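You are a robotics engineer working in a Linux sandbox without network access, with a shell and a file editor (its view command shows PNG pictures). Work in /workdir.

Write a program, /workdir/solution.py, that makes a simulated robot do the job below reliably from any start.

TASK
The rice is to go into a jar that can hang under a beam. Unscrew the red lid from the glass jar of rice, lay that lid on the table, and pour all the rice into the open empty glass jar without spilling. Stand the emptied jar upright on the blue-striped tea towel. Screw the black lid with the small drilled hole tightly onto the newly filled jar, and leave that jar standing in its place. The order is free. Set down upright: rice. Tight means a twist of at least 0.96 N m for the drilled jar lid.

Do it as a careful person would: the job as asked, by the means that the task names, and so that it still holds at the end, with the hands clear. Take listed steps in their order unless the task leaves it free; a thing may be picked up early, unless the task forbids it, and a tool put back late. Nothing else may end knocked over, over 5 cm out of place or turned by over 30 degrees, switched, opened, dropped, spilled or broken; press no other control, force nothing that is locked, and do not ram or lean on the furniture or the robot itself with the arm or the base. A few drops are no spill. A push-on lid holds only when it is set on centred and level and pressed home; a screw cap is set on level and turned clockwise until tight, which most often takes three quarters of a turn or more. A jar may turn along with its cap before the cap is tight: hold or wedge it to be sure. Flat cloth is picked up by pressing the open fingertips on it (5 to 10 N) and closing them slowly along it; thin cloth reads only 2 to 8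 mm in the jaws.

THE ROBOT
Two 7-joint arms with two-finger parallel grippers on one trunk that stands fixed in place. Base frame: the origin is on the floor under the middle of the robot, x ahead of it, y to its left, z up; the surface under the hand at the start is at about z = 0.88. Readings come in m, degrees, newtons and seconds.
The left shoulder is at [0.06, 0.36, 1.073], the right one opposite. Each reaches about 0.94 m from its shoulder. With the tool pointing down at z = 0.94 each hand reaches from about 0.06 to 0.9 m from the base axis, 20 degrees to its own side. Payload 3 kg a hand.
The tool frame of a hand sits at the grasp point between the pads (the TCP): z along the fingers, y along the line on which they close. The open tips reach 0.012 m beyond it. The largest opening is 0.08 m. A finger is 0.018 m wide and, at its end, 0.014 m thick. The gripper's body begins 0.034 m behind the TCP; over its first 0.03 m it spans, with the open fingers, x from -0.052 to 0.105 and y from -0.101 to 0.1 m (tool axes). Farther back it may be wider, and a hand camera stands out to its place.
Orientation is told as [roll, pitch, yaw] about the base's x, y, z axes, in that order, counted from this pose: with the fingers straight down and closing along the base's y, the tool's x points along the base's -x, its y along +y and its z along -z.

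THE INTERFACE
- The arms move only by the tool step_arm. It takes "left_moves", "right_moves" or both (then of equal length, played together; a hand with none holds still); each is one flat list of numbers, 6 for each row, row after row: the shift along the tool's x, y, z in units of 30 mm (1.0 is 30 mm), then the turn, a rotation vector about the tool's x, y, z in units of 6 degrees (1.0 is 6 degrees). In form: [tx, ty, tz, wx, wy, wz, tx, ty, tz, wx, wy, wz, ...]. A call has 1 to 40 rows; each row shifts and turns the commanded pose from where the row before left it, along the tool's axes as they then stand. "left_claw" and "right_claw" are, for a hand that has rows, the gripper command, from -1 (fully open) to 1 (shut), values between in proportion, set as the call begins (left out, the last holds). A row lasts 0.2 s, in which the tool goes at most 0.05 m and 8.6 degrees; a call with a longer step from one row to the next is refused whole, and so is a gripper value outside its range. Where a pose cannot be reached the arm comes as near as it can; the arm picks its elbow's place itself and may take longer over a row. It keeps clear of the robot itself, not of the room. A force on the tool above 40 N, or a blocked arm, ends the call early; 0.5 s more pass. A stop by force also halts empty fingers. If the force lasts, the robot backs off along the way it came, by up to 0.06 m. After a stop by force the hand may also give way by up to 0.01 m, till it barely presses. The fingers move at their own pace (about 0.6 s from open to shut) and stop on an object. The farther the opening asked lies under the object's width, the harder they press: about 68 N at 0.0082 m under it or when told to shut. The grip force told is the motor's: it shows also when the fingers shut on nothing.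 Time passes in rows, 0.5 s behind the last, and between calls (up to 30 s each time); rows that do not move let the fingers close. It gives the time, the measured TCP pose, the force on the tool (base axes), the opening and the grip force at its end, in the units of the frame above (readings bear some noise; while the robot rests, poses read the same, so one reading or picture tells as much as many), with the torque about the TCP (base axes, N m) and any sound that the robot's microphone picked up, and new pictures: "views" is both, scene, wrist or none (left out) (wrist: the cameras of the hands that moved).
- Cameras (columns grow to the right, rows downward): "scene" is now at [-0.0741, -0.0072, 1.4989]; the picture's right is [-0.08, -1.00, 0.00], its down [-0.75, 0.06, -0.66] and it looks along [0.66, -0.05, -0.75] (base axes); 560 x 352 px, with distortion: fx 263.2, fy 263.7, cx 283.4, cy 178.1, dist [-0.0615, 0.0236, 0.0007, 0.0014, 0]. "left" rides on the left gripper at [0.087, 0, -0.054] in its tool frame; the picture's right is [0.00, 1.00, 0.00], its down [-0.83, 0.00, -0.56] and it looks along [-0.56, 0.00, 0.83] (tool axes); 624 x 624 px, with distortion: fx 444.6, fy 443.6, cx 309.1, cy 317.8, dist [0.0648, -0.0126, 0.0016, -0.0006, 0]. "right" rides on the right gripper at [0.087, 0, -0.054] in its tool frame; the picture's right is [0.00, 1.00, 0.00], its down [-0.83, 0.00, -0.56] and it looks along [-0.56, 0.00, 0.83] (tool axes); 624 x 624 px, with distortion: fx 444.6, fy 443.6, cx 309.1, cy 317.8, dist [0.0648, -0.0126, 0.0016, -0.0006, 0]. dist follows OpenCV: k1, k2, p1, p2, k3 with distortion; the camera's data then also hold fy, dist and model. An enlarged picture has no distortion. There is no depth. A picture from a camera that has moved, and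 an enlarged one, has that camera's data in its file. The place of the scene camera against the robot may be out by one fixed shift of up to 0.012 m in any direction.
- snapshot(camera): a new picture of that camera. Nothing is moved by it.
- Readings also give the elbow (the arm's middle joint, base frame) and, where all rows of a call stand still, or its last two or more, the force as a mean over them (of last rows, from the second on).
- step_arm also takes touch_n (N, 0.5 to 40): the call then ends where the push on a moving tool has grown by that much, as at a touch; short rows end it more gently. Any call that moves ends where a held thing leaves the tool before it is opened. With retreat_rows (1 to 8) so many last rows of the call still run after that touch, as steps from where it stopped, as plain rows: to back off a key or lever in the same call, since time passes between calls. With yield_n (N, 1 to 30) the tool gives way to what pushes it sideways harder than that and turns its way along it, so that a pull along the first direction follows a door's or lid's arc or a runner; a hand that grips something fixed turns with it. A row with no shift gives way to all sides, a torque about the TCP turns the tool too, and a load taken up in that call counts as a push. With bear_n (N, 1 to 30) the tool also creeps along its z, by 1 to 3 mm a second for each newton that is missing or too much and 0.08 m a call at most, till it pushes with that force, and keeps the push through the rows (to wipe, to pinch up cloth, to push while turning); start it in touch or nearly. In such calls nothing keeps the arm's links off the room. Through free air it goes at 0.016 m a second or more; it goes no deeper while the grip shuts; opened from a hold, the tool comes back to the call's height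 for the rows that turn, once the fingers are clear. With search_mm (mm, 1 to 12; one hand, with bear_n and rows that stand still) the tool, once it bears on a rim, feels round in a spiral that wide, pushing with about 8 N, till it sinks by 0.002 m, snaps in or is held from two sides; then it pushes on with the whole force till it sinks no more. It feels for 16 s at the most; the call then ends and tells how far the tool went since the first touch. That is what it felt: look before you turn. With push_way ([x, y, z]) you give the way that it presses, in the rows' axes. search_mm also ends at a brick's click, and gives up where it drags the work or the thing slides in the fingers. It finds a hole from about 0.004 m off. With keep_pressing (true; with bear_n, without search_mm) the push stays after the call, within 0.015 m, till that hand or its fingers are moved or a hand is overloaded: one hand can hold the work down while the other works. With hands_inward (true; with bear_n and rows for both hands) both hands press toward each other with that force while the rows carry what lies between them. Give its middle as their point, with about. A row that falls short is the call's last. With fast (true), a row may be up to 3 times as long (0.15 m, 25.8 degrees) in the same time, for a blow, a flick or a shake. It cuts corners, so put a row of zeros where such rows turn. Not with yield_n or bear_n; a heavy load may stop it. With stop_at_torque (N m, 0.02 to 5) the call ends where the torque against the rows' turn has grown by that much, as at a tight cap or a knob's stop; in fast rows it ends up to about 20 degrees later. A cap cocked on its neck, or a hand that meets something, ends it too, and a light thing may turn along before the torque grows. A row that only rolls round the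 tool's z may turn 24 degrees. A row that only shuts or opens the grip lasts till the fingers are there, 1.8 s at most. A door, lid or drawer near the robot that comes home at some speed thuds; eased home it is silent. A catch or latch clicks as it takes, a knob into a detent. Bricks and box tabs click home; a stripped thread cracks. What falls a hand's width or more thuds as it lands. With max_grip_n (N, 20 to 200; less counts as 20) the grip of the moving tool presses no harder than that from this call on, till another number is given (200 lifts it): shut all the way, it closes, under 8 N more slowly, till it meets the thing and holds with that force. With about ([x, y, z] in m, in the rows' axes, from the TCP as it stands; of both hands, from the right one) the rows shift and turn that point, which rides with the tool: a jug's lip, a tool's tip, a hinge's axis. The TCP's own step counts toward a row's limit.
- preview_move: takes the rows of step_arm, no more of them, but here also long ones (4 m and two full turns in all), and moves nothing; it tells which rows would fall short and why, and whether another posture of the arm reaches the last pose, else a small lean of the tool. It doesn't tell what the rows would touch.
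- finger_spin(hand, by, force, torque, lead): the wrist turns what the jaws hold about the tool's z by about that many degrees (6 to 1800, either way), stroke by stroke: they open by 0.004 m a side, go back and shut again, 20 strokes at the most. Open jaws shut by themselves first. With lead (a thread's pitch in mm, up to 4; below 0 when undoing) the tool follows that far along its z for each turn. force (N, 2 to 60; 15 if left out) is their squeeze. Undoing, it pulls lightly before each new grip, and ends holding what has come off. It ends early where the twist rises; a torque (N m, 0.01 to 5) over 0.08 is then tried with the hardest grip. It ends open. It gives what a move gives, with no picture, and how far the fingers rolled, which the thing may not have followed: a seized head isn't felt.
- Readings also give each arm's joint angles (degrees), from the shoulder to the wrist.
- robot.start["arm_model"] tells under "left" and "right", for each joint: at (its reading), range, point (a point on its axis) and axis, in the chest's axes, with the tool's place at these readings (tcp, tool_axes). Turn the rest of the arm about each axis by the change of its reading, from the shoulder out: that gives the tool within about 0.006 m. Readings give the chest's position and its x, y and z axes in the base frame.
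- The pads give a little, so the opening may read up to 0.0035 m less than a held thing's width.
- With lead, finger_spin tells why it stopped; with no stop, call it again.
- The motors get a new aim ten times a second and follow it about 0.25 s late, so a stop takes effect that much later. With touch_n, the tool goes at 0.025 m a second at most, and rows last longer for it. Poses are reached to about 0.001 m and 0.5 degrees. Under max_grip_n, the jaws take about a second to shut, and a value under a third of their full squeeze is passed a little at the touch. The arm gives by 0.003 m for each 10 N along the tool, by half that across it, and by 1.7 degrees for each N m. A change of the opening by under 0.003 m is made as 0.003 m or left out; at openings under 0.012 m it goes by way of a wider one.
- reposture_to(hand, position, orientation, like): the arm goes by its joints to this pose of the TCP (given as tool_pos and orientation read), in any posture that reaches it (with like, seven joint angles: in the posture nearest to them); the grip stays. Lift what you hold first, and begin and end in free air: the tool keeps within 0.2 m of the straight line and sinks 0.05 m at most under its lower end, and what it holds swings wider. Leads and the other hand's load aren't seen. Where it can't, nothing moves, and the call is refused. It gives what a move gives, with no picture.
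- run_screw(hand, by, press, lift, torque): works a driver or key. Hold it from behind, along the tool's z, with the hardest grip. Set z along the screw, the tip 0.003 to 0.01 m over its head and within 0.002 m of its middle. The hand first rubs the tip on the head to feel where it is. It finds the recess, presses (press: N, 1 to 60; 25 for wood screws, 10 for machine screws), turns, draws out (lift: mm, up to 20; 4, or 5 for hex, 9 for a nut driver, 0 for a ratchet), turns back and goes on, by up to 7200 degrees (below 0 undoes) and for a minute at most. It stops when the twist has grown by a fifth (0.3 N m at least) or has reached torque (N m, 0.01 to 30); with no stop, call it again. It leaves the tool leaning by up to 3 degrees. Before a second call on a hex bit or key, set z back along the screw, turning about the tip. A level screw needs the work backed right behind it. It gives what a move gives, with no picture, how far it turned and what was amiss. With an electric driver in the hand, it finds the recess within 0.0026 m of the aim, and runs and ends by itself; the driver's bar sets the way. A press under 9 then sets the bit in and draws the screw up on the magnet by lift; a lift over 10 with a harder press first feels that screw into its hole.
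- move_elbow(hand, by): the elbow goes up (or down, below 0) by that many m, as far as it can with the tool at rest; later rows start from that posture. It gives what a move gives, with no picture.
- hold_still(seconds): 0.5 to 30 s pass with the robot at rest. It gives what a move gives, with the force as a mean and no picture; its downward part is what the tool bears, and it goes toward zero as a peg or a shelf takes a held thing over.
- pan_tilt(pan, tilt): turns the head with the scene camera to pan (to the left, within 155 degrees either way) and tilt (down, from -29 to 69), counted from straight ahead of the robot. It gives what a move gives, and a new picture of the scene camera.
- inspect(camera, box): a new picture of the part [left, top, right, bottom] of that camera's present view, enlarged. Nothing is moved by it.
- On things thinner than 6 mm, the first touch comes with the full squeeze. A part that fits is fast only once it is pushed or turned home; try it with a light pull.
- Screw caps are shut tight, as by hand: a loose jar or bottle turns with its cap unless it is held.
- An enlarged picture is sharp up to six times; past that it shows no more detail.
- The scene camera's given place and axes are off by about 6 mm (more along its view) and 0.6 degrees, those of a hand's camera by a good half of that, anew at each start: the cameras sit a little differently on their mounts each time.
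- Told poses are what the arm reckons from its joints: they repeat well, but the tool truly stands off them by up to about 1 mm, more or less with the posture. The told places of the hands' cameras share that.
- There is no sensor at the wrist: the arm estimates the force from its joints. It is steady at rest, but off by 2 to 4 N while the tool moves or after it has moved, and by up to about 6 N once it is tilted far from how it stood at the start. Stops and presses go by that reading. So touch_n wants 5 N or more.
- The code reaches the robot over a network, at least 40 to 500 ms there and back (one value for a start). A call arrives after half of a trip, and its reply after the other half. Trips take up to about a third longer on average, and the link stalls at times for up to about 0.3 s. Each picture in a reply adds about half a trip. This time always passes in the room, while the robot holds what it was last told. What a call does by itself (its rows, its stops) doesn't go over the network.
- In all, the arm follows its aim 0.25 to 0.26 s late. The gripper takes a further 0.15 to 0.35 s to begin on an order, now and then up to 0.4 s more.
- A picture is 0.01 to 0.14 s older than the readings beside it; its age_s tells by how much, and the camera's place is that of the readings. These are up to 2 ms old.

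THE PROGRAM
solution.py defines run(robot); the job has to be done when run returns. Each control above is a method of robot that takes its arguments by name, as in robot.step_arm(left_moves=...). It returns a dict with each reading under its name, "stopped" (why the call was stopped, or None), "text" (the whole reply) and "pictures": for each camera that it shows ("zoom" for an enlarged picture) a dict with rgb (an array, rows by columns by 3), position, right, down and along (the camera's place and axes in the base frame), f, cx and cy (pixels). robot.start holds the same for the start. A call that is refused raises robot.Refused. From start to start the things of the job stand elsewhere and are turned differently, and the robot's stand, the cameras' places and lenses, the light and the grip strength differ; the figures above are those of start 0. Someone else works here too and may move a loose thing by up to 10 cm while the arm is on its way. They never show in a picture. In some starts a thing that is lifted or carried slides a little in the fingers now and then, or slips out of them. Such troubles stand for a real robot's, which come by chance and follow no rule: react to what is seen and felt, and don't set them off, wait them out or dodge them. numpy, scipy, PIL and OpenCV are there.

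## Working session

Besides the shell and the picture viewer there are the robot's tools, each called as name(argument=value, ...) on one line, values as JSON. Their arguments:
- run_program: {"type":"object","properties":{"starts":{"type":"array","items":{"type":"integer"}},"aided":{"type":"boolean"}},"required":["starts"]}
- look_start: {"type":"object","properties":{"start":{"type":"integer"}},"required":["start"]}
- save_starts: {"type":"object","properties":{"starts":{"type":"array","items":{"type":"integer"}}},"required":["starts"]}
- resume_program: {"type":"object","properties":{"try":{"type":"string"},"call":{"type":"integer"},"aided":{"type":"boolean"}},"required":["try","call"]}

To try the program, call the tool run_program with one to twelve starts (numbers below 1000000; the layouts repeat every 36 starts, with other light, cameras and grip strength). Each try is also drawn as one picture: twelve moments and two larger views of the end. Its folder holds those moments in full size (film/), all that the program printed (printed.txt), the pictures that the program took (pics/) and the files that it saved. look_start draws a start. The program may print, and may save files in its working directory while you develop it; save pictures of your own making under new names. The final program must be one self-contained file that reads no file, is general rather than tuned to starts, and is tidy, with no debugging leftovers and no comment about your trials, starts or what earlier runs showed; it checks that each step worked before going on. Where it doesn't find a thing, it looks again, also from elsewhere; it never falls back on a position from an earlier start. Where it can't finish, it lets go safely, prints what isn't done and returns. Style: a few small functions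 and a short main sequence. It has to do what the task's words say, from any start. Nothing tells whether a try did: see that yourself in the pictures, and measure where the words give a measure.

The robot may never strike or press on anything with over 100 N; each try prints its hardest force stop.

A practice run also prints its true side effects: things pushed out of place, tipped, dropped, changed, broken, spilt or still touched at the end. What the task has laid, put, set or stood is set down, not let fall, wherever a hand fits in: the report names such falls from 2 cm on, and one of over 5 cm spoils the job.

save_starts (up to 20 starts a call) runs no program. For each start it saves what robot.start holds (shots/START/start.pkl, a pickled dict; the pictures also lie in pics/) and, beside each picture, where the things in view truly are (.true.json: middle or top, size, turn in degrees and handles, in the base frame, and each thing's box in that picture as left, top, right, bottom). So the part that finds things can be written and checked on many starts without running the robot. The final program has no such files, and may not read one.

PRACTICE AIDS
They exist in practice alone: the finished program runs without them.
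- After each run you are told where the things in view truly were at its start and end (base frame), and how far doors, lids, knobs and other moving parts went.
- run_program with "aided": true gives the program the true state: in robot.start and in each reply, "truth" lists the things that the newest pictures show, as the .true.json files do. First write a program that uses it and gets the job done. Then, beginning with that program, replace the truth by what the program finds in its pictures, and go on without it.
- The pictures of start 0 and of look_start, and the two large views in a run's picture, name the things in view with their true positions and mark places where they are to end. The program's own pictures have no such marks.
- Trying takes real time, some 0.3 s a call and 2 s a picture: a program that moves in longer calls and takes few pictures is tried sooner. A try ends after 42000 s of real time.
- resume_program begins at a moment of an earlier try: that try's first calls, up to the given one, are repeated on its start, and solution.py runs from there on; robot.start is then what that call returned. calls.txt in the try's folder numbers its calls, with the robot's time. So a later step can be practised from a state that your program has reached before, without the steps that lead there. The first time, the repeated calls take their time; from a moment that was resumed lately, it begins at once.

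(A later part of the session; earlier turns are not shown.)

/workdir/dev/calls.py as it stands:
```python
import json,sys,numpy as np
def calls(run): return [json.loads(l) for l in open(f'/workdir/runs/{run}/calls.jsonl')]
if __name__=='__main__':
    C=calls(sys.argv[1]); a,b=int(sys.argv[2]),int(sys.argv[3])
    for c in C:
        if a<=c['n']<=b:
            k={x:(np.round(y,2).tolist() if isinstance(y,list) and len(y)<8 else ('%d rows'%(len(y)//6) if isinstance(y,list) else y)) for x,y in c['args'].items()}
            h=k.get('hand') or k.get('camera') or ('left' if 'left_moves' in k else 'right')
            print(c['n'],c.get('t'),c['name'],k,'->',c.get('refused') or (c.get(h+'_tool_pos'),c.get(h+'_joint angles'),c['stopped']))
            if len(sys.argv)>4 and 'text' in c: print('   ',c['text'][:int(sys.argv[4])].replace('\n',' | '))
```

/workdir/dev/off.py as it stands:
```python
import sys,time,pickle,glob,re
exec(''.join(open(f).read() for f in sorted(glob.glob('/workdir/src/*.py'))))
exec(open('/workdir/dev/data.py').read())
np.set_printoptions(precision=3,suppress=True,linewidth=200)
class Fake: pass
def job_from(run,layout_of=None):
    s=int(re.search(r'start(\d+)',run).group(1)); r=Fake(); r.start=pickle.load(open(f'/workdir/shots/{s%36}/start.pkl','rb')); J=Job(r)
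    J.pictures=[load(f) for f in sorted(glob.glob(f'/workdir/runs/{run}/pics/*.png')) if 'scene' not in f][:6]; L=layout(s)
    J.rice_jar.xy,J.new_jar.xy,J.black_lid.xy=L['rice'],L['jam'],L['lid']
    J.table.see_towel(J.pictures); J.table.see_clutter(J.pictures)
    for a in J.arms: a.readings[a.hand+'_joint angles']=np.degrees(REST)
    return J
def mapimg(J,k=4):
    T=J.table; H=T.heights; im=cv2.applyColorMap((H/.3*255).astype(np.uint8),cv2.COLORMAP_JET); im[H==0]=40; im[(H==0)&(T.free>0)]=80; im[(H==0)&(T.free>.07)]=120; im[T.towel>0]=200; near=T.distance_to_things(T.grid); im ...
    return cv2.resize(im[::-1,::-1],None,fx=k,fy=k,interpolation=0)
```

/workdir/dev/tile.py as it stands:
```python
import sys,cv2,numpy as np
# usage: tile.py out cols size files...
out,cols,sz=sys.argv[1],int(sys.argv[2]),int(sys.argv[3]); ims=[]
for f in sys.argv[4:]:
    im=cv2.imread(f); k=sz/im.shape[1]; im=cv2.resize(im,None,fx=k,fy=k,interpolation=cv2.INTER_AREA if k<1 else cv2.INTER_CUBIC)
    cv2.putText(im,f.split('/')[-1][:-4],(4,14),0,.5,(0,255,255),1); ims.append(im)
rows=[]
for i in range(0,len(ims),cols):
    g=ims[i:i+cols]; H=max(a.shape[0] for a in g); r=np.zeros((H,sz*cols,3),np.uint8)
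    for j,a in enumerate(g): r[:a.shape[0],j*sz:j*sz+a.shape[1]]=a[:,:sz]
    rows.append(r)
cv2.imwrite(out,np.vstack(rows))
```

View /workdir/runs/023_start41/film.png

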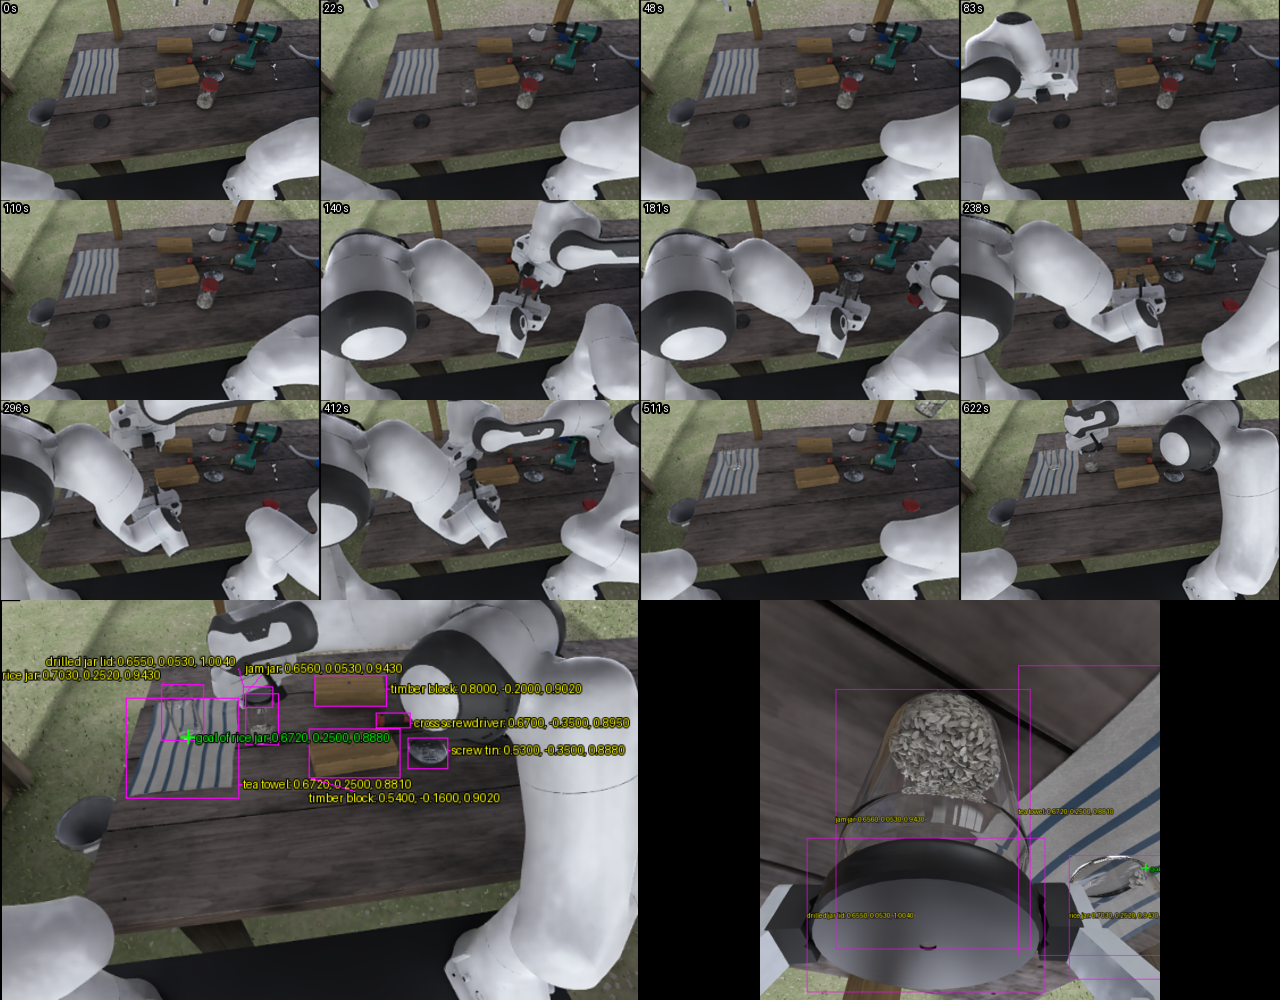

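```bash
cd /workdir && ls runs/023_start41/film runs/023_start41/pics | tr '\n' ' '; echo; python3 dev/calls.py 023_start41 166 171 700;  python3 dev/calls.py 023_start41 212 213 900
```

```text
runs/023_start41/film: 00_0s.png 01_22s.png 02_48s.png 03_83s.png 04_110s.png 05_140s.png 06_181s.png 07_238s.png 08_296s.png 09_412s.png 10_511s.png 11_622s.png  runs/023_start41/pics: 000_left.json 000_left.png 000_right.json 000_right.png 000_scene.json 000_scene.png 017_left.json 017_left.png 024_left.json 024_left.png 031_right.json 031_right.png 037_right.json 037_right.png 042_left.json 042_left.png 050_right.json 050_right.png 059_left.json 059_left.png 065_left.json 065_left.png 067_left.json 067_left.png 070_left.json 070_left.png 084_right.json 084_right.png 087_right.json 087_right.png 089_right.json 089_right.png 102_left.json 102_left.png 110_right.json 110_right.png 113_right.json 113_right.png 145_right.json 145_right.png 149_left.json 149_left.png 156_right.json 156_right.png 157_left.json 157_left.png 164_right.json 164_right.png 179_left.json 179_left.png 180_left.json 180_left.png 181_right.json 181_right.png 187_left.json 187_left.png 194_right.json 194_right.png 198_right.json 198_right.png 223_left.json 223_left.png 231_right.json 231_right.png 234_right.json 234_right.png 244_right.json 244_right.png 271_left.json 271_left.png 276_left.json 276_left.png 281_right.json 281_right.png 286_right.json 286_right.png 293_right.json 293_right.png 299_right.json 299_right.png 308_left.json 308_left.png 314_left.json 314_left.png 321_right.json 321_right.png 328_right.json 328_right.png 332_right.json 332_right.png 340_right.json 340_right.png 348_left.json 348_left.png 353_left.json 353_left.png 357_right.json 357_right.png 362_right.json 362_right.png 368_right.json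 368_right.png 377_left.json 377_left.png 383_left.json 383_left.png 388_right.json 388_right.png 395_right.json 395_right.png 401_right.json 401_right.png 
166 300.0 reposture_to {'hand': 'right', 'position': [0.53, -0.31, 1.29], 'orientation': [-1.74, 4.02, 138.9], 'like': [46.05, -20.0, -31.25, 105.35, -12.65, 88.25, -122.95]} -> ([0.5322, -0.3093, 1.287], [44.6, -19.5, -30.3, 105.2, -11.8, 88.2, -123.3], None)
    t: 300.0 | left_tool_pos: [0.4151, -0.0165, 0.9418] | left_orientation: [73.4, 89.8, -91.4] | left_contact_force: [2.3, 2.5, 0.9] | left_wrist_torque: [0.07, 0.22, -0.41] | left_width: 0.0706 | left_grip_force: 67.5 | left_joint angles: [60.7, 21.1, 9.2, 135.0, -96.3, 90.7, -24.0] | left_elbow: [0.1411, 0.1881, 1.3379] | right_tool_pos: [0.5322, -0.3093, 1.287] | right_orientation: [-1.9, 3.7, 138.7] | right_contact_force: [2.7, 0.0, 0.7] | right_wrist_torque: [-0.08, 0.35, 0.05] | right_width: 0.0796 | right_grip_force: 0.1 | right_joint angles: [44.6, -19.5, -30.3, 105.2, -11.8, 88.2, -123.3] | right_elbow: [0.0619, -0.417, 1.3948] | chest position: [-0.0, 0.0, 1.0731] | chest axes: [[1.0, -0.0001, 0.0], [0.0001, 1.0, 0.0], 
167 301.7 reposture_to {'hand': 'right', 'position': [0.52, -0.44, 1.32], 'orientation': [-1.31, 3.04, 113.72], 'like': [10.53, -16.0, -15.63, 98.68, -6.33, 94.12, -118.98]} -> ([0.5195, -0.4389, 1.3228], [10.5, -16.1, -15.7, 98.8, -6.2, 94.0, -119.0], None)
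    t: 301.7 | left_tool_pos: [0.4151, -0.0165, 0.9418] | left_orientation: [78.9, 89.8, -85.9] | left_contact_force: [2.0, 2.9, 2.1] | left_wrist_torque: [-0.01, 0.38, -0.43] | left_width: 0.0706 | left_grip_force: 67.2 | left_joint angles: [60.8, 21.1, 9.2, 135.0, -96.3, 90.8, -24.0] | left_elbow: [0.1411, 0.1881, 1.3379] | right_tool_pos: [0.5195, -0.4389, 1.3228] | right_orientation: [-1.5, 2.9, 113.7] | right_contact_force: [1.5, -0.8, -1.5] | right_wrist_torque: [0.0, 0.23, 0.09] | right_width: 0.0796 | right_grip_force: 0.2 | right_joint angles: [10.5, -16.1, -15.7, 98.8, -6.2, 94.0, -119.0] | right_elbow: [0.053, -0.384, 1.3991] | chest position: [-0.0, 0.0, 1.0731] | chest axes: [[1.0, -0.0001, 0.0], [0.0001, 1.0, 0.0], [
168 303.4 reposture_to {'hand': 'right', 'position': [0.48, -0.56, 1.34], 'orientation': [0.01, -0.0, 90.0], 'like': [-25.0, -12.0, 0.0, 92.0, 0.0, 100.0, -115.0]} -> ([0.4824, -0.5573, 1.34], [-23.7, -12.2, -1.2, 92.2, -0.1, 99.8, -114.7], None)
    t: 303.4 | left_tool_pos: [0.4152, -0.0165, 0.9418] | left_orientation: [69.4, 89.8, -95.4] | left_contact_force: [0.4, 1.8, 1.1] | left_wrist_torque: [-0.03, 0.27, -0.3] | left_width: 0.0706 | left_grip_force: 67.9 | left_joint angles: [60.7, 21.1, 9.2, 135.1, -96.3, 90.7, -24.1] | left_elbow: [0.141, 0.188, 1.339] | right_tool_pos: [0.4824, -0.5573, 1.34] | right_orientation: [-0.2, -0.1, 89.8] | right_contact_force: [0.7, -0.7, 0.4] | right_wrist_torque: [0.05, 0.04, 0.04] | right_width: 0.0796 | right_grip_force: 0.0 | right_joint angles: [-23.7, -12.2, -1.2, 92.2, -0.1, 99.8, -114.7] | right_elbow: [0.0721, -0.367, 1.3991] | chest position: [-0.0, -0.0001, 1.0731] | chest axes: [[1.0, 0.0, 0.0001], [0.0, 1.0, 0.0001], [-0
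169 305.1 reposture_to {'hand': 'right', 'position': [0.61, -0.18, 1.15], 'orientation': [9.78, 1.16, 163.16], 'like': [-6.55, 6.0, 28.77, 98.68, -11.31, 81.55, -138.64]} -> ([0.6063, -0.1828, 1.1547], [0.8, 5.7, 21.0, 98.6, -10.6, 81.5, -139.4], None)
    t: 305.1 | left_tool_pos: [0.4152, -0.016, 0.9418] | left_orientation: [77.5, 89.8, -87.2] | left_contact_force: [2.3, 1.8, 0.6] | left_wrist_torque: [0.02, 0.3, -0.38] | left_width: 0.0706 | left_grip_force: 67.9 | left_joint angles: [60.7, 21.1, 9.2, 135.1, -96.3, 90.8, -24.0] | left_elbow: [0.1409, 0.1883, 1.3377] | right_tool_pos: [0.6063, -0.1828, 1.1547] | right_orientation: [9.9, 1.1, 163.4] | right_contact_force: [1.4, -0.3, 1.5] | right_wrist_torque: [0.05, 0.19, 0.07] | right_width: 0.0796 | right_grip_force: 0.1 | right_joint angles: [0.8, 5.7, 21.0, 98.6, -10.6, 81.5, -139.4] | right_elbow: [0.1681, -0.3291, 1.38] | chest position: [-0.0, 0.0, 1.0731] | chest axes: [[1.0, 0.0003, 0.0], [-0.0003, 1.0, 0.0], [0.0, 0.
169 None reposture_to {'hand': 'right', 'position': [0.34, 0.19, 1.03], 'orientation': [-0.0, 0.0, -120.0], 'like': [11.89, 24.0, 57.54, 105.35, -22.63, 63.1, -162.27]} -> it found no way there; nothing moved
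170 313.4 step_arm {'right_moves': '27 rows'} -> ([0.3549, 0.1812, 1.0332], [-3.0, 67.6, 95.8, 100.7, -67.3, 92.0, -138.1], None)
    t: 313.4 | left_tool_pos: [0.415, -0.0165, 0.9418] | left_orientation: [77.1, 89.8, -87.7] | left_contact_force: [3.1, 3.7, 2.1] | left_wrist_torque: [0.09, 0.3, -0.33] | left_width: 0.0706 | left_grip_force: 68.2 | left_joint angles: [60.7, 21.1, 9.2, 135.0, -96.3, 90.7, -24.1] | left_elbow: [0.1409, 0.1883, 1.3377] | right_tool_pos: [0.3549, 0.1812, 1.0332] | right_orientation: [0.8, -0.4, -122.8] | right_contact_force: [0.6, 0.3, -0.3] | right_wrist_torque: [-0.02, -0.09, 0.13] | right_width: 0.0796 | right_grip_force: 0.0 | right_joint angles: [-3.0, 67.6, 95.8, 100.7, -67.3, 92.0, -138.1] | right_elbow: [0.3531, -0.2929, 1.2009] | right hand out of reach, approached as far as the arm can: row 27 (row 27: the arm would m
171 316.0 step_arm {'right_moves': '8 rows'} -> ([0.3555, 0.1812, 1.1739], [4.5, 67.7, 109.9, 84.9, -68.4, 110.9, -139.8], None)
    t: 316.0 | left_tool_pos: [0.4151, -0.0164, 0.9418] | left_orientation: [78.5, 89.8, -86.3] | left_contact_force: [3.7, 3.3, 2.4] | left_wrist_torque: [0.01, 0.39, -0.3] | left_width: 0.0706 | left_grip_force: 68.3 | left_joint angles: [60.7, 21.1, 9.2, 135.0, -96.3, 90.8, -24.1] | left_elbow: [0.1409, 0.1883, 1.3377] | right_tool_pos: [0.3555, 0.1812, 1.1739] | right_orientation: [0.6, -0.2, -122.9] | right_contact_force: [1.5, 0.2, -1.3] | right_wrist_torque: [-0.08, 0.17, -0.01] | right_width: 0.0796 | right_grip_force: 0.2 | right_joint angles: [4.5, 67.7, 109.9, 84.9, -68.4, 110.9, -139.8] | right_elbow: [0.3348, -0.2599, 1.2191] | right joints allow a turn about the tool's z of: [230.0, -70.0] | chest position: [0.0001, 
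212 407.9 step_arm {'right_moves': '5 rows', 'bear_n': 10, 'search_mm': 5} -> ([0.4227, -0.018, 1.0117], [-41.9, 66.3, 102.3, 127.3, -63.4, 84.5, -136.5], 'stopped in row 5 (right hand): it sank and bears again, or is held from two sides; the commanded pose is now the measured one')
    t: 407.9 | left_tool_pos: [0.4178, -0.0185, 0.9424] | left_orientation: [-61.8, 89.5, 132.9] | left_contact_force: [2.1, 3.0, 1.5] | left_mean force: [2.01, 2.87, 0.68] | left_wrist_torque: [0.02, 0.29, -0.38] | left_width: 0.0706 | left_grip_force: 67.8 | left_joint angles: [71.5, 20.8, -2.1, 134.8, -94.8, 86.7, -24.7] | left_elbow: [0.1227, 0.181, 1.3388] | right_tool_pos: [0.4227, -0.018, 1.0117] | right_orientation: [-0.7, -0.1, -136.8] | right_contact_force: [-0.1, 1.4, 1.1] | right_mean force: [-0.11, -0.91, 8.4] | right_wrist_torque: [-0.04, 0.17, 0.03] | right_width: 0.0683 | right_grip_force: 67.8 | right_joint angles: [-41.9, 66.3, 102.3, 127.3, -63.4, 84.5, -136.5] | right_elbow: [0.324, -0.4888, 1.2159] | right joints allow a turn about the tool's z of: [290.0, -70.0] | the right tool went since the first touch: [0.0024, -0.0021, 0.0003] | chest position: [-0.0, 0.0, 1.0731] | chest axes: [[1.0, 0.0, 0.0], [0.0, 1.0, 0
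213 409.6 step_arm {'right_moves': '12 rows'} -> ([0.4545, -0.0048, 1.0153], [-38.1, 66.6, 99.5, 119.9, -61.4, 84.8, -141.0], 'stopped in row 5 (right hand): the force on the tool passed its limit at 49 N (the readings are from after the stop); the commanded pose is now the measured one')
    t: 409.6 | left_tool_pos: [0.4343, -0.0121, 0.9481] | left_orientation: [17.3, 87.3, -146.9] | left_contact_force: [2.8, 3.3, 0.4] | left_wrist_torque: [-0.02, 0.44, -0.42] | left_width: 0.0706 | left_grip_force: 67.9 | left_joint angles: [69.5, 19.1, -2.9, 134.7, -95.1, 83.5, -25.2] | left_elbow: [0.127, 0.1917, 1.3451] | right_tool_pos: [0.4545, -0.0048, 1.0153] | right_orientation: [-3.7, -1.3, -136.3] | right_contact_force: [1.9, -1.6, 1.9] | right_wrist_torque: [0.13, 0.44, 0.05] | right_width: 0.0683 | right_grip_force: 67.9 | right_joint angles: [-38.1, 66.6, 99.5, 119.9, -61.4, 84.8, -141.0] | right_elbow: [0.334, -0.472, 1.2109] | right joints allow a turn about the tool's z of: [300.0, -70.0] | chest position: [-0.0, 0.0, 1.0731] | chest axes: [[1.0, 0.0, 0.0], [0.0, 1.0, 0.0], [0.0, 0.0, 1.0]] | head pan, tilt: [-8.1, 51.3] | stops so far: 1, the hardest at 49 N | stopped in row 5 (right hand): the force on the tool pas
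```

```bash
cd /workdir && cut -c1-250 runs/023_start37/log.txt | grep -v "moved .* in " | awk '/ pour/{f=1} f' | head -90
```

```text
137 t=282 pour
144 t=295   rim_height 0.06200000000000002 true [0.0012 0.0003 0.0056]
150 t=309   look right second jar [ 0.344  -0.0978] shift 7.4 match 0.68 err [ 0.  -1.8] tool [1.7 0.3]
151 t=314   !! pour the second jar has moved
151 t=314 withdraw
154 t=320 put left 
156 t=327    left {'touch_n': 6} [0.4712, -0.0396, 0.942] F [-0.3, 2.0, -1.5] Tz -0.08 -0.03 w 0.0684 g 63.3 eft hand): the force on the tool changed by as much as was asked; the commanded pose now l
157 t=328    left {'touch_n': 6} [0.4708, -0.0393, 0.9419] F [0.1, 1.7, -0.9] Tz -0.15 -0.1 w 0.0684 g 63.5 ft hand): the force on the tool changed by as much as was asked; the commanded pose now li
164 t=343 pour
164 t=343 hold rice jar
164 t=343   plan_hold rice jar [ 0.4688 -0.0428] 12 [('left', -120, np.float64(43.0)), ('left', -120, np.float64(43.0))] 8s
171 t=360   look left rice jar [ 0.4658 -0.0458] shift 4.2 match 0.64 err [-2.2 -1.8] tool [0. 1.]
176 t=369   look right rice jar [ 0.4678 -0.0448] shift 2.2 match 0.66 err [-0.2 -0.8] tool [ 0.8 -0.2]
179 t=375   look right rice jar [ 0.4683 -0.0453] shift 0.7 match 0.68 err [ 0.3 -1.3] tool [ 0.9 -0.9]
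182 t=381   rim_height 0.06100000000000002 true [0.0017 0.0001 0.003 ]
188 t=395   look right second jar [ 0.344  -0.0978] shift 0.0 match 0.68 err [ 0.  -1.8] tool [1.7 0.3]
189 t=395   rim_height 0.06200000000000002 true [ 0.001  -0.0006  0.0029]
194 t=424 stand_on_towel
197 t=431 put left 
199 t=440    left {'touch_n': 6} [0.5814, 0.211, 0.9423] F [-1.1, 0.7, -0.4] Tz -0.03 -0.13 w 0.0686 g 68.5 eft hand): the force on the tool changed by as much as was asked; the commanded pose now l
200 t=441    left {'touch_n': 6} [0.5815, 0.211, 0.9424] F [-1.5, 0.7, 0.6] Tz -0.03 -0.15 w 0.0686 g 68.0 ft hand): the force on the tool changed by as much as was asked; the commanded pose now li
202 t=447 check rice jar
208 t=455   look left rice jar [0.581 0.207] shift 0.5 match 0.74 err [ 0. -1.] tool [-1. -0.]
210 t=455 screw_on
210 t=455 hold second jar
210 t=455   plan_hold second jar [ 0.344  -0.0978] 15 [('right', 105, np.float64(26.0)), ('right', 105, np.float64(26.0))] 7s
218 t=476   look right second jar [ 0.343  -0.0953] shift 2.7 match 0.65 err [-1.   0.8] tool [ 0.  -0.8]
225 t=490   look left second jar [ 0.343  -0.0963] shift 1.0 match 0.64 err [-1.  -0.3] tool [ 0. -1.]
228 t=495   look left second jar [ 0.3425 -0.0968] shift 0.7 match 0.68 err [-0.5 -0.8] tool [-0.6 -0.7]
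231 t=501 pick left black lid 
232 t=501   look left black lid [0.3396 0.1391] shift 1.4 match 0.63 err [-0.4 -0.9] tool [-1.   0.1]
234 t=506    left {'touch_n': 8} [0.34, 0.1394, 0.8922] F [-2.2, 1.4, -2.1] Tz -0.08 0.37 w 0.0797 g 0.1 
237 t=518    left {'touch_n': 6} [0.3429, -0.0974, 1.0171] F [-1.6, 0.5, -1.0] Tz -0.07 0.42 w 0.0684 g 68.1 eft hand): the force on the tool changed by as much as was asked; the commanded pose now l
238 t=519    left {'touch_n': 6} [0.3431, -0.0967, 1.0119] F [-2.2, 0.4, -3.6] Tz -0.23 0.34 w 0.0684 g 67.7 ght hand): the force on the tool passed its limit at 40 N (the readings are from after the
238 t=519   !! screw_on the left arm did not get through: stopped in row 4 (right hand): the force on the tool passed its limit at 40 N (the readings are from after the stop); the commanded pose is now the measured one
238 t=519 withdraw
238 t=519 put left 
240 t=530    left {'touch_n': 6} [0.4603, 0.0303, 0.8922] F [-1.6, 1.2, -0.1] Tz -0.11 0.25 w 0.0684 g 68.3 eft hand): the force on the tool changed by as much as was asked; the commanded pose now l
241 t=532    left {'touch_n': 6} [0.4602, 0.0302, 0.8921] F [-2.1, 1.7, 0.5] Tz -0.09 0.17 w 0.0684 g 68.5 ft hand): the force on the tool changed by as much as was asked; the commanded pose now li
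254 t=560 screw_on
254 t=560 hold second jar
254 t=560   plan_hold second jar [ 0.3425 -0.0968] 19 [('right', 105, np.float64(23.2)), ('right', 105, np.float64(23.2))] 6s
260 t=575   look right second jar [ 0.3425 -0.0963] shift 0.5 match 0.65 err [-0.5  0.8] tool [ 0.  -0.3]
267 t=587   look left second jar [ 0.3425 -0.0968] shift 0.5 match 0.63 err [-0.5  0.3] tool [ 0.4 -0.4]
270 t=592   look left second jar [ 0.342  -0.0973] shift 0.7 match 0.67 err [-1.  -0.3] tool [ 0. -1.]
273 t=599 pick left black lid 
274 t=599   look left black lid [0.4587 0.0287] shift 2.1 match 0.65 err [-0.3 -1.3] tool [-1.3 -0.3]
276 t=605    left {'touch_n': 8} [0.4584, 0.0283, 0.892] F [-3.9, 1.9, 2.8] Tz -0.06 0.21 w 0.08 g 0.4 
279 t=615    left {'touch_n': 6} [0.3426, -0.0975, 1.0172] F [-3.3, 1.7, 0.6] Tz -0.08 0.26 w 0.0666 g 67.3 eft hand): the force on the tool changed by as much as was asked; the commanded pose now l
280 t=616    left {'touch_n': 6} [0.3428, -0.0976, 1.0172] F [-2.7, 1.1, -0.5] Tz -0.1 0.19 w 0.0666 g 67.4 ft hand): the force on the tool changed by as much as was asked; the commanded pose now li
281 t=634    left {'bear_n': 10, 'search_mm': 5} [0.3465, -0.0988, 1.0116] F [-12.2, 3.9, 8.4] Tz 0.0 0.53 w 0.0664 g 67.7  lid 85.0 [0.345, -0.098, 1.005] jar -82.0
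286 t=649    left {'bear_n': 8, 'stop_at_torque': 1.4} [0.3428, -0.097, 1.0068] F [-2.2, 4.4, 7.5] Tz 0.01 0.41 w 0.067 g 68.0  lid 30.0 [0.343, -0.097, 1.003] jar -82.0
291 t=663    left {'bear_n': 8, 'stop_at_torque': 1.4} [0.3425, -0.097, 1.0068] F [1.5, 1.5, 5.6] Tz -0.04 0.22 w 0.0667 g 67.8  lid -26.0 [0.343, -0.097, 1.002] jar -82.0
296 t=679    left {'bear_n': 8, 'stop_at_torque': 1.4} [0.3425, -0.0973, 1.0079] F [-2.0, 0.7, -0.3] Tz -0.07 0.34 w 0.0673 g 68.4 eft hand): the torque grew by the amount asked; the commanded pose is now the measured one lid -54.0 [0.343, -0.097, 1.
296 t=679 withdraw
308 t=707 put_back
308 t=707 check second jar
312 t=714   look left second jar [ 0.342  -0.0978] shift 0.5 match 0.69 err [-1.  -0.8] tool [-1.2  0.2]
312 t=714 withdraw
```

```bash
cd /workdir && python3 - <<'E'
import json,re
def show(run,ns):
    for l in open(f'runs/{run}/calls.jsonl'):
        o=json.loads(l)
        if o['n'] in ns and 'text' in o:
            print(run,o['n'],[x for x in o['text'].split('\n') if not re.match(r'(left_|right_|chest|head|t:|truth)',x)][:6])
show('023_start41',[170,202]); show('023_start37',[238,281,296])
E
cat dev/t9.py; cut -c1-250 runs/023_start42/log.txt | grep -v "moved .* in " | awk '/screw_on/{f=1} f' | head -60
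```

```text
023_start41 170 ['right hand out of reach, approached as far as the arm can: row 27 (row 27: the arm would meet the other arm; short by 0.017 m and 3.0 degrees)', "right joints allow a turn about the tool's z of: [0.0, -70.0]"]
023_start41 202 ["right joints allow a turn about the tool's z of: [10.0, -70.0]"]
023_start37 238 ["left joints allow a turn about the tool's z of: [210.0, -110.0]", 'stops so far: 1, the hardest at 40 N', 'stopped in row 4 (right hand): the force on the tool passed its limit at 40 N (the readings are from after the stop); the commanded pose is now the measured one']
023_start37 281 ["left joints allow a turn about the tool's z of: [220.0, -100.0]", 'the left tool went since the first touch: [0.0034, -0.0012, 0.0001]', 'stops so far: 1, the hardest at 40 N']
023_start37 296 ["left joints allow a turn about the tool's z of: [190.0, -130.0]", 'stops so far: 1, the hardest at 40 N', 'stopped in row 16 (left hand): the torque grew by the amount asked; the commanded pose is now the measured one']
exec(open('/workdir/dev/off.py').read())
from calls import calls
r=Fake(); r.start=pickle.load(open('/workdir/shots/2/start.pkl','rb')); J=Job(r); A={a.hand:a for a in J.arms}
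names=['sh','sh','sh','up0','up1','up2','up3','el','el','f.9','f.7','f.5','f.4','f.2','f0','wr']+['h']*8+['fing']*4+['l7a','l7b','l7c','box','s1','s2','cam','stalk']
def show(hand,q,qo):
    a=A[hand]; o=J.other(a); B=a.links.balls(np.array([q]))[0]; O=np.vstack([o.links.balls(np.array([qo]))[0],ARM_BASES,MAST]); N=names+['base']*6+['mast']*9
    G=cdist(B[:,:3],O[:,:3])-B[:,3:]-O[:,3]; G[:9,len(names):]=9
    return [('%.3f'%G[i,j],names[i],N[j]) for i,j in zip(*np.unravel_index(np.argsort(G,axis=None)[:3],G.shape))],B[15,:3]
for run in sys.argv[1:]:
    C=calls(run); last=None
    for c in C:
        if 'refused' in c and c['name']=='reposture_to':
            h=c['args']['hand']; g='left' if h=='right' else 'right'; q0=np.radians(last[h+'_joint angles']); q1=np.radians(c['args']['like']); print(run,c['n'],h)
            for s in (0,.25,.5,.75,1): print('  ',s,*show(h,q0+s*(q1-q0),np.radians(last[g+'_joint angles'])))
            print(np.degrees(A[h].links.limits))
            break
        if 'out of reach' in c.get('text',''):
            h='left' if 'left_moves' in c['args'] else 'right'; g='left' if h=='right' else 'right'
            print(run,c['n'],*show(h,np.radians(c[h+'_joint angles']),np.radians(c[g+'_joint angles'])))
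        if 'left_joint angles' in c: last=c
144 t=286 screw_on
144 t=286 hold second jar
144 t=286   plan_hold second jar [0.34  0.005] 18 [('left', 15, np.float64(23.4)), ('left', 15, np.float64(23.5))] 8s
149 t=301   look left second jar [0.3435 0.0065] shift 3.8 match 0.63 err [3.5 0.5] tool [-0.   0.4]
156 t=313   look right second jar [0.3405 0.007 ] shift 3.0 match 0.64 err [0.5 1. ] tool [ 0.7 -0.8]
159 t=318   look right second jar [0.34   0.0075] shift 0.7 match 0.67 err [0.  0.5] tool [ 0.1 -0.5]
166 t=331 pick right black lid 
167 t=331   look right black lid [0.3402 0.1905] shift 4.0 match 0.67 err [0.2 0.5] tool [ 0.6 -0. ]
169 t=337    right {'touch_n': 8} [0.3402, 0.1903, 0.8926] F [-1.8, 1.0, 2.9] Tz -0.1 0.42 w 0.0801 g 0.1 
172 t=347    right {'touch_n': 6} [0.3407, 0.0069, 1.0113] F [-2.8, 0.3, 2.9] Tz 0.01 0.57 w 0.0684 g 68.0 ight hand): the force on the tool changed by as much as was asked; the commanded pose now 
173 t=348    right {'touch_n': 6} [0.3406, 0.0069, 1.0113] F [-1.0, 1.7, 3.1] Tz -0.02 0.5 w 0.0684 g 67.6 ght hand): the force on the tool changed by as much as was asked; the commanded pose now l
174 t=355    right {'bear_n': 10, 'search_mm': 5} [0.3423, 0.0045, 1.012] F [0.1, 0.6, 1.8] Tz -0.14 0.27 w 0.0684 g 68.2 ght hand): it sank and bears again, or is held from two sides; the commanded pose is now t lid -107.0 [0.342, 0.004, 1.005] jar 
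174 t=355   !! screw_on the right arm did not get through: stopped in row 5 (right hand): it sank and bears again, or is held from two sides; the commanded pose is now the measured one
174 t=355 withdraw
174 t=355 put right 
175 t=357    right {} [0.3796, 0.0257, 1.0152] F [5.3, 1.3, 1.3] Tz 0.15 0.1 w 0.0684 g 67.8 ft hand): the force on the tool passed its limit at 52 N (the readings are from after the 
175 t=357   !! put the right arm did not get through: stopped in row 6 (left hand): the force on the tool passed its limit at 52 N (the readings are from after the stop); the commanded pose is now the measured one
177 t=363 screw_on
177 t=363 survey 
177 t=363 withdraw
177 t=363 put right 
178 t=366    right {} [0.4661, 0.0646, 1.0127] F [0.0, -0.1, -0.1] Tz 0.05 0.14 w 0.0684 g 67.6 ight hand): the force on the tool passed its limit at 61 N (the readings are from after th
178 t=366   !! put the right arm did not get through: stopped in row 10 (right hand): the force on the tool passed its limit at 61 N (the readings are from after the stop); the commanded pose is now the measured one
178 t=366 REFUSED reposture_to it found no way there; nothing moved
189 t=383    moved jam jar [0.431, 0.046, 0.942] tilt 0 FREE (was [0.442, 0.05, 0.95])
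204 t=406   !! look the black lid is not where it was
204 t=406 put right 
206 t=414    right {'touch_n': 6} [0.4308, -0.4705, 0.9043] F [-1.5, 1.5, 0.3] Tz -0.21 0.02 w 0.0671 g 60.0 ight hand): the force on the tool changed by as much as was asked; the commanded pose now 
207 t=415    right {'touch_n': 6} [0.4305, -0.4703, 0.9019] F [1.1, 1.7, 2.7] Tz -0.15 -0.04 w 0.0671 g 59.8 ght hand): the force on the tool changed by as much as was asked; the commanded pose now l
208 t=416    right {'touch_n': 6} [0.4309, -0.4701, 0.9003] F [-2.0, 0.7, 0.7] Tz -0.12 -0.03 w 0.0671 g 59.7 ght hand): the force on the tool changed by as much as was asked; the commanded pose now l
209 t=418    right {'touch_n': 6} [0.4307, -0.4711, 0.8972] F [1.4, 1.8, 0.0] Tz -0.21 0.04 w 0.0668 g 58.1 ght hand): the force on the tool changed by as much as was asked; the commanded pose now l
210 t=419    right {'touch_n': 6} [0.43, -0.4699, 0.8945] F [-1.2, 0.5, 0.1] Tz -0.18 -0.06 w 0.0668 g 57.0 ght hand): the force on the tool changed by as much as was asked; the commanded pose now l
211 t=420    right {'touch_n': 6} [0.4299, -0.4701, 0.8938] F [0.6, 0.8, 2.3] Tz -0.05 0.05 w 0.0668 g 56.3 ght hand): the force on the tool changed by as much as was asked; the commanded pose now l
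221 t=437   !! look the black lid is not where it was
225 t=444   !! look the black lid is not where it was
225 t=444 survey 
225 t=444 withdraw
261 t=501   look right black lid [ 0.4308 -0.4705] shift 3.0 match 0.63 err [-1.2  0.5] tool [ 1.3 -0.2]
261 t=501 hold second jar
261 t=501   plan_hold second jar [0.34   0.0075] 12 [('left', -135, np.float64(27.6)), ('left', -135, np.float64(27.6))] 6s
273 t=527   !! look the second jar is not where it was
273 t=527   !! hold the second jar is not where it was
273 t=527   !! screw_on the second jar is not where it was
273 t=527 withdraw
277 t=536 screw_on
277 t=536 hold second jar
277 t=536 survey 
277 t=536 withdraw
301 t=571   look right second jar [0.4308 0.0452] shift 1.1 match 0.66 err [-0.2 -0.8] tool [0.7 0.3]
301 t=571   plan_hold second jar [0.4308 0.0452] 5 [('left', -105, np.float64(28.3)), ('left', -105, np.float64(28.3))] 5s
309 t=590   look left second jar [0.4318 0.0432] shift 2.2 match 0.67 err [ 0.8 -2.8] tool [-0.  -1.4]
314 t=599   look right second jar [0.4308 0.0452] shift 2.2 match 0.65 err [-0.2 -0.8] tool [0.8 0. ]
317 t=604   look right second jar [0.4303 0.0457] shift 0.7 match 0.67 err [-0.7 -0.3] tool [0.4 0.7]
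322 t=613 pick right black lid 
323 t=613   look right black lid [ 0.4318 -0.4705] shift 1.0 match 0.55 err [-0.2  0.5] tool [0.2 0.5]
325 t=618    right {'touch_n': 8} [0.432, -0.4709, 0.8926] F [-1.6, -0.9, 3.7] Tz 0.09 -0.28 w 0.0798 g 0.0 
328 t=631    right {'touch_n': 6} [0.4314, 0.0458, 1.0173] F [-1.1, -0.1, -3.3] Tz 0.02 -0.45 w 0.0658 g 64.2 ight hand): the force on the tool changed by as much as was asked; the commanded pose now 
329 t=632    right {'touch_n': 6} [0.4312, 0.0462, 1.017] F [-1.8, -1.3, 0.3] Tz 0.06 -0.33 w 0.0658 g 64.3 ght hand): the force on the tool changed by as much as was asked; the commanded pose now l
330 t=649    right {'bear_n': 10, 'search_mm': 5} [0.4307, 0.0443, 1.0168] F [-1.0, 1.8, 7.4] Tz 0.09 -0.46 w 0.0658 g 64.0  lid 84.0 [0.431, 0.044, 1.004] jar -126.0
335 t=663    right {'bear_n': 8, 'stop_at_torque': 1.4} [0.4307, 0.0462, 1.0066] F [-2.3, -2.2, 8.1] Tz -0.09 -0.71 w 0.0671 g 68.2  lid 29.0 [0.431, 0.046, 1.003] jar -126.0
```

```bash
cd /workdir && python3 dev/tile.py dev/v.png 3 600 runs/023_start41/pics/156_right.png runs/023_start41/pics/164_right.png runs/023_start41/pics/179_left.png runs/023_start41/pics/157_left.png runs/023_start41/pics/194_right.png runs/023_start41/pics/149_left.png
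```

```text
(no output)
```

View /workdir/dev/v.png

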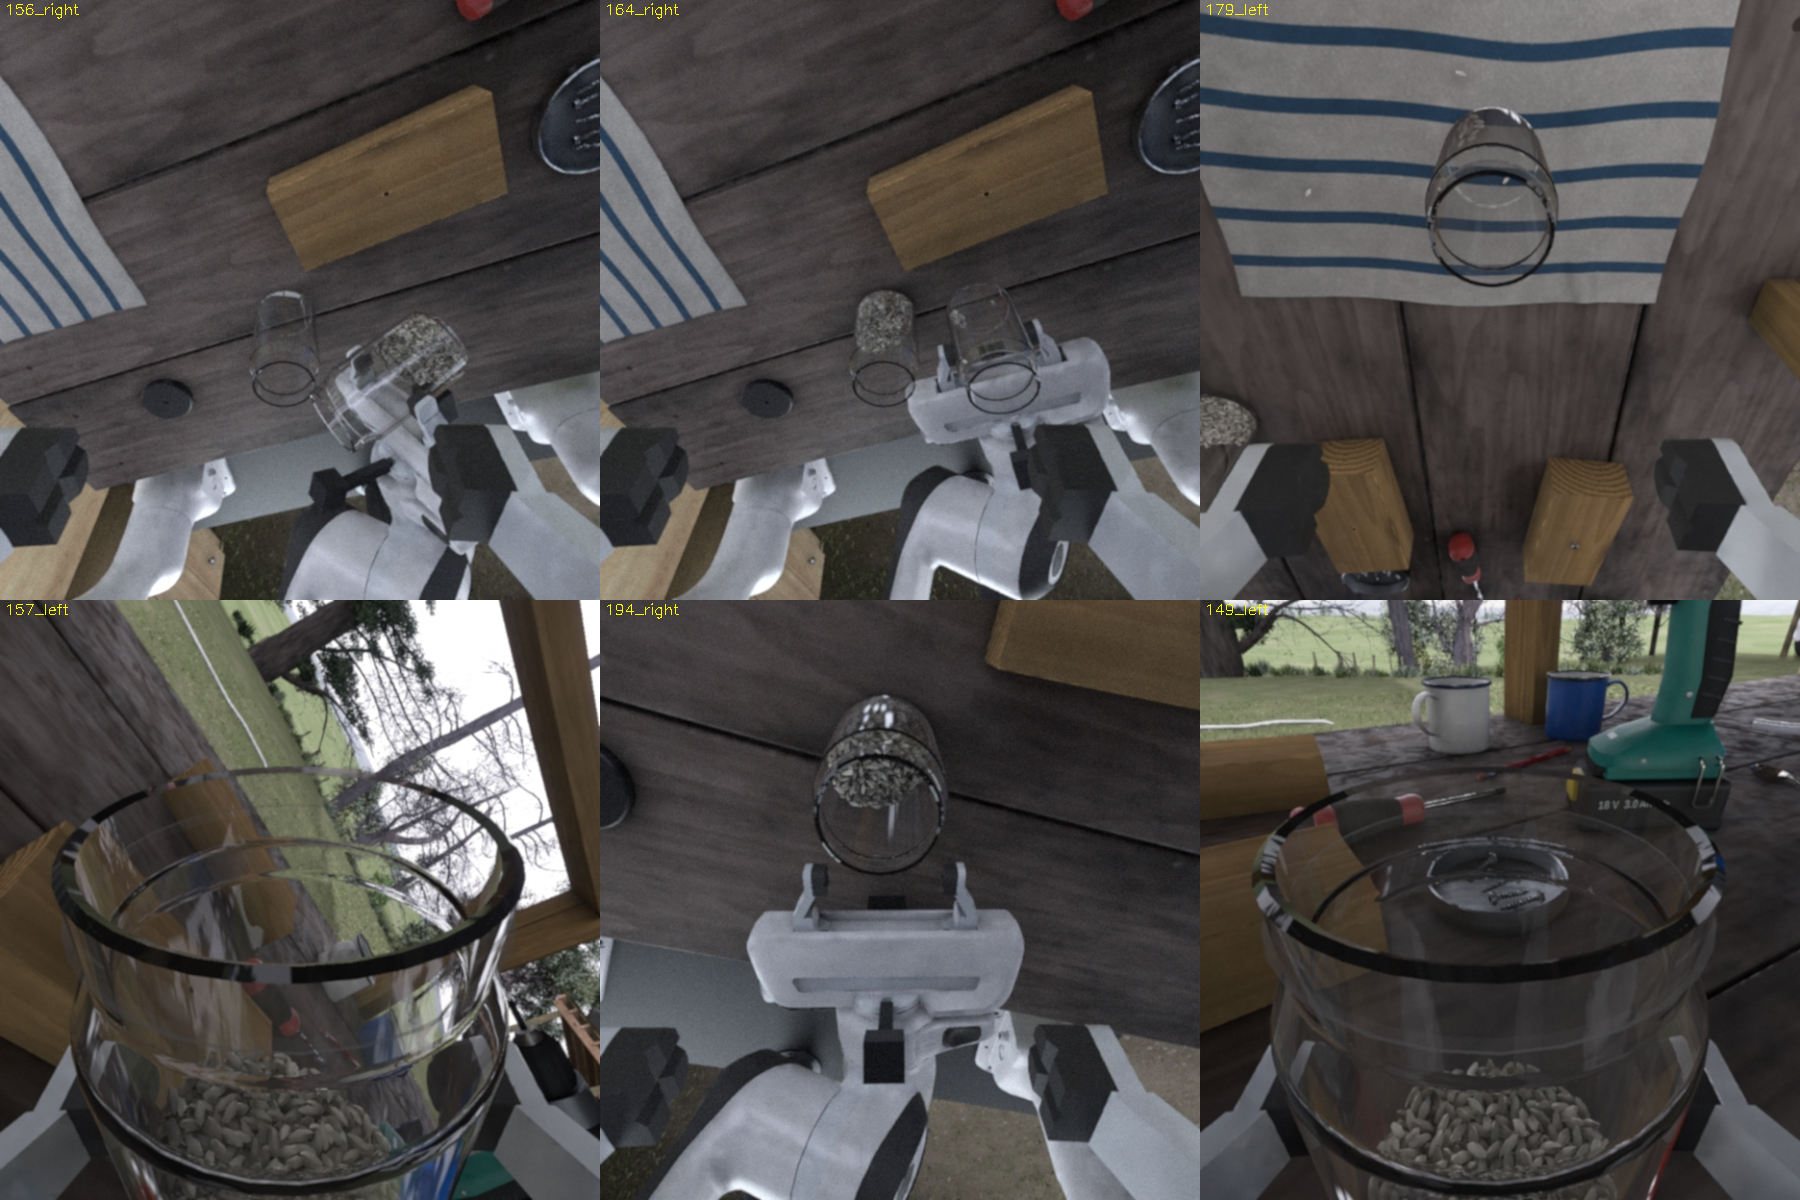

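```bash
cd /workdir && python3 - <<'E'
from PIL import Image
P='runs/023_start41/pics/'
def crop(f,box,s=600): return Image.open(P+f).convert('RGB').crop(box).resize((s,s),Image.LANCZOS)
ims=[crop('179_left.png',(230,90,390,250)),crop('164_right.png',(350,280,470,400)),Image.open(P+'017_left.png').convert('RGB').resize((600,600)),Image.open(P+'024_left.png').convert('RGB').resize((600,600)),Image.open(P+'180_left.png').convert('RGB').resize((600,600)),Image.open(P+'271_left.png').convert('RGB').resize((600,600))]
o=Image.new('RGB',(1800,1200))
for i,m in enumerate(ims): o.paste(m,(i%3*600,i//3*600))
o.save('dev/v.png')
E
```

```text
(no output)
```

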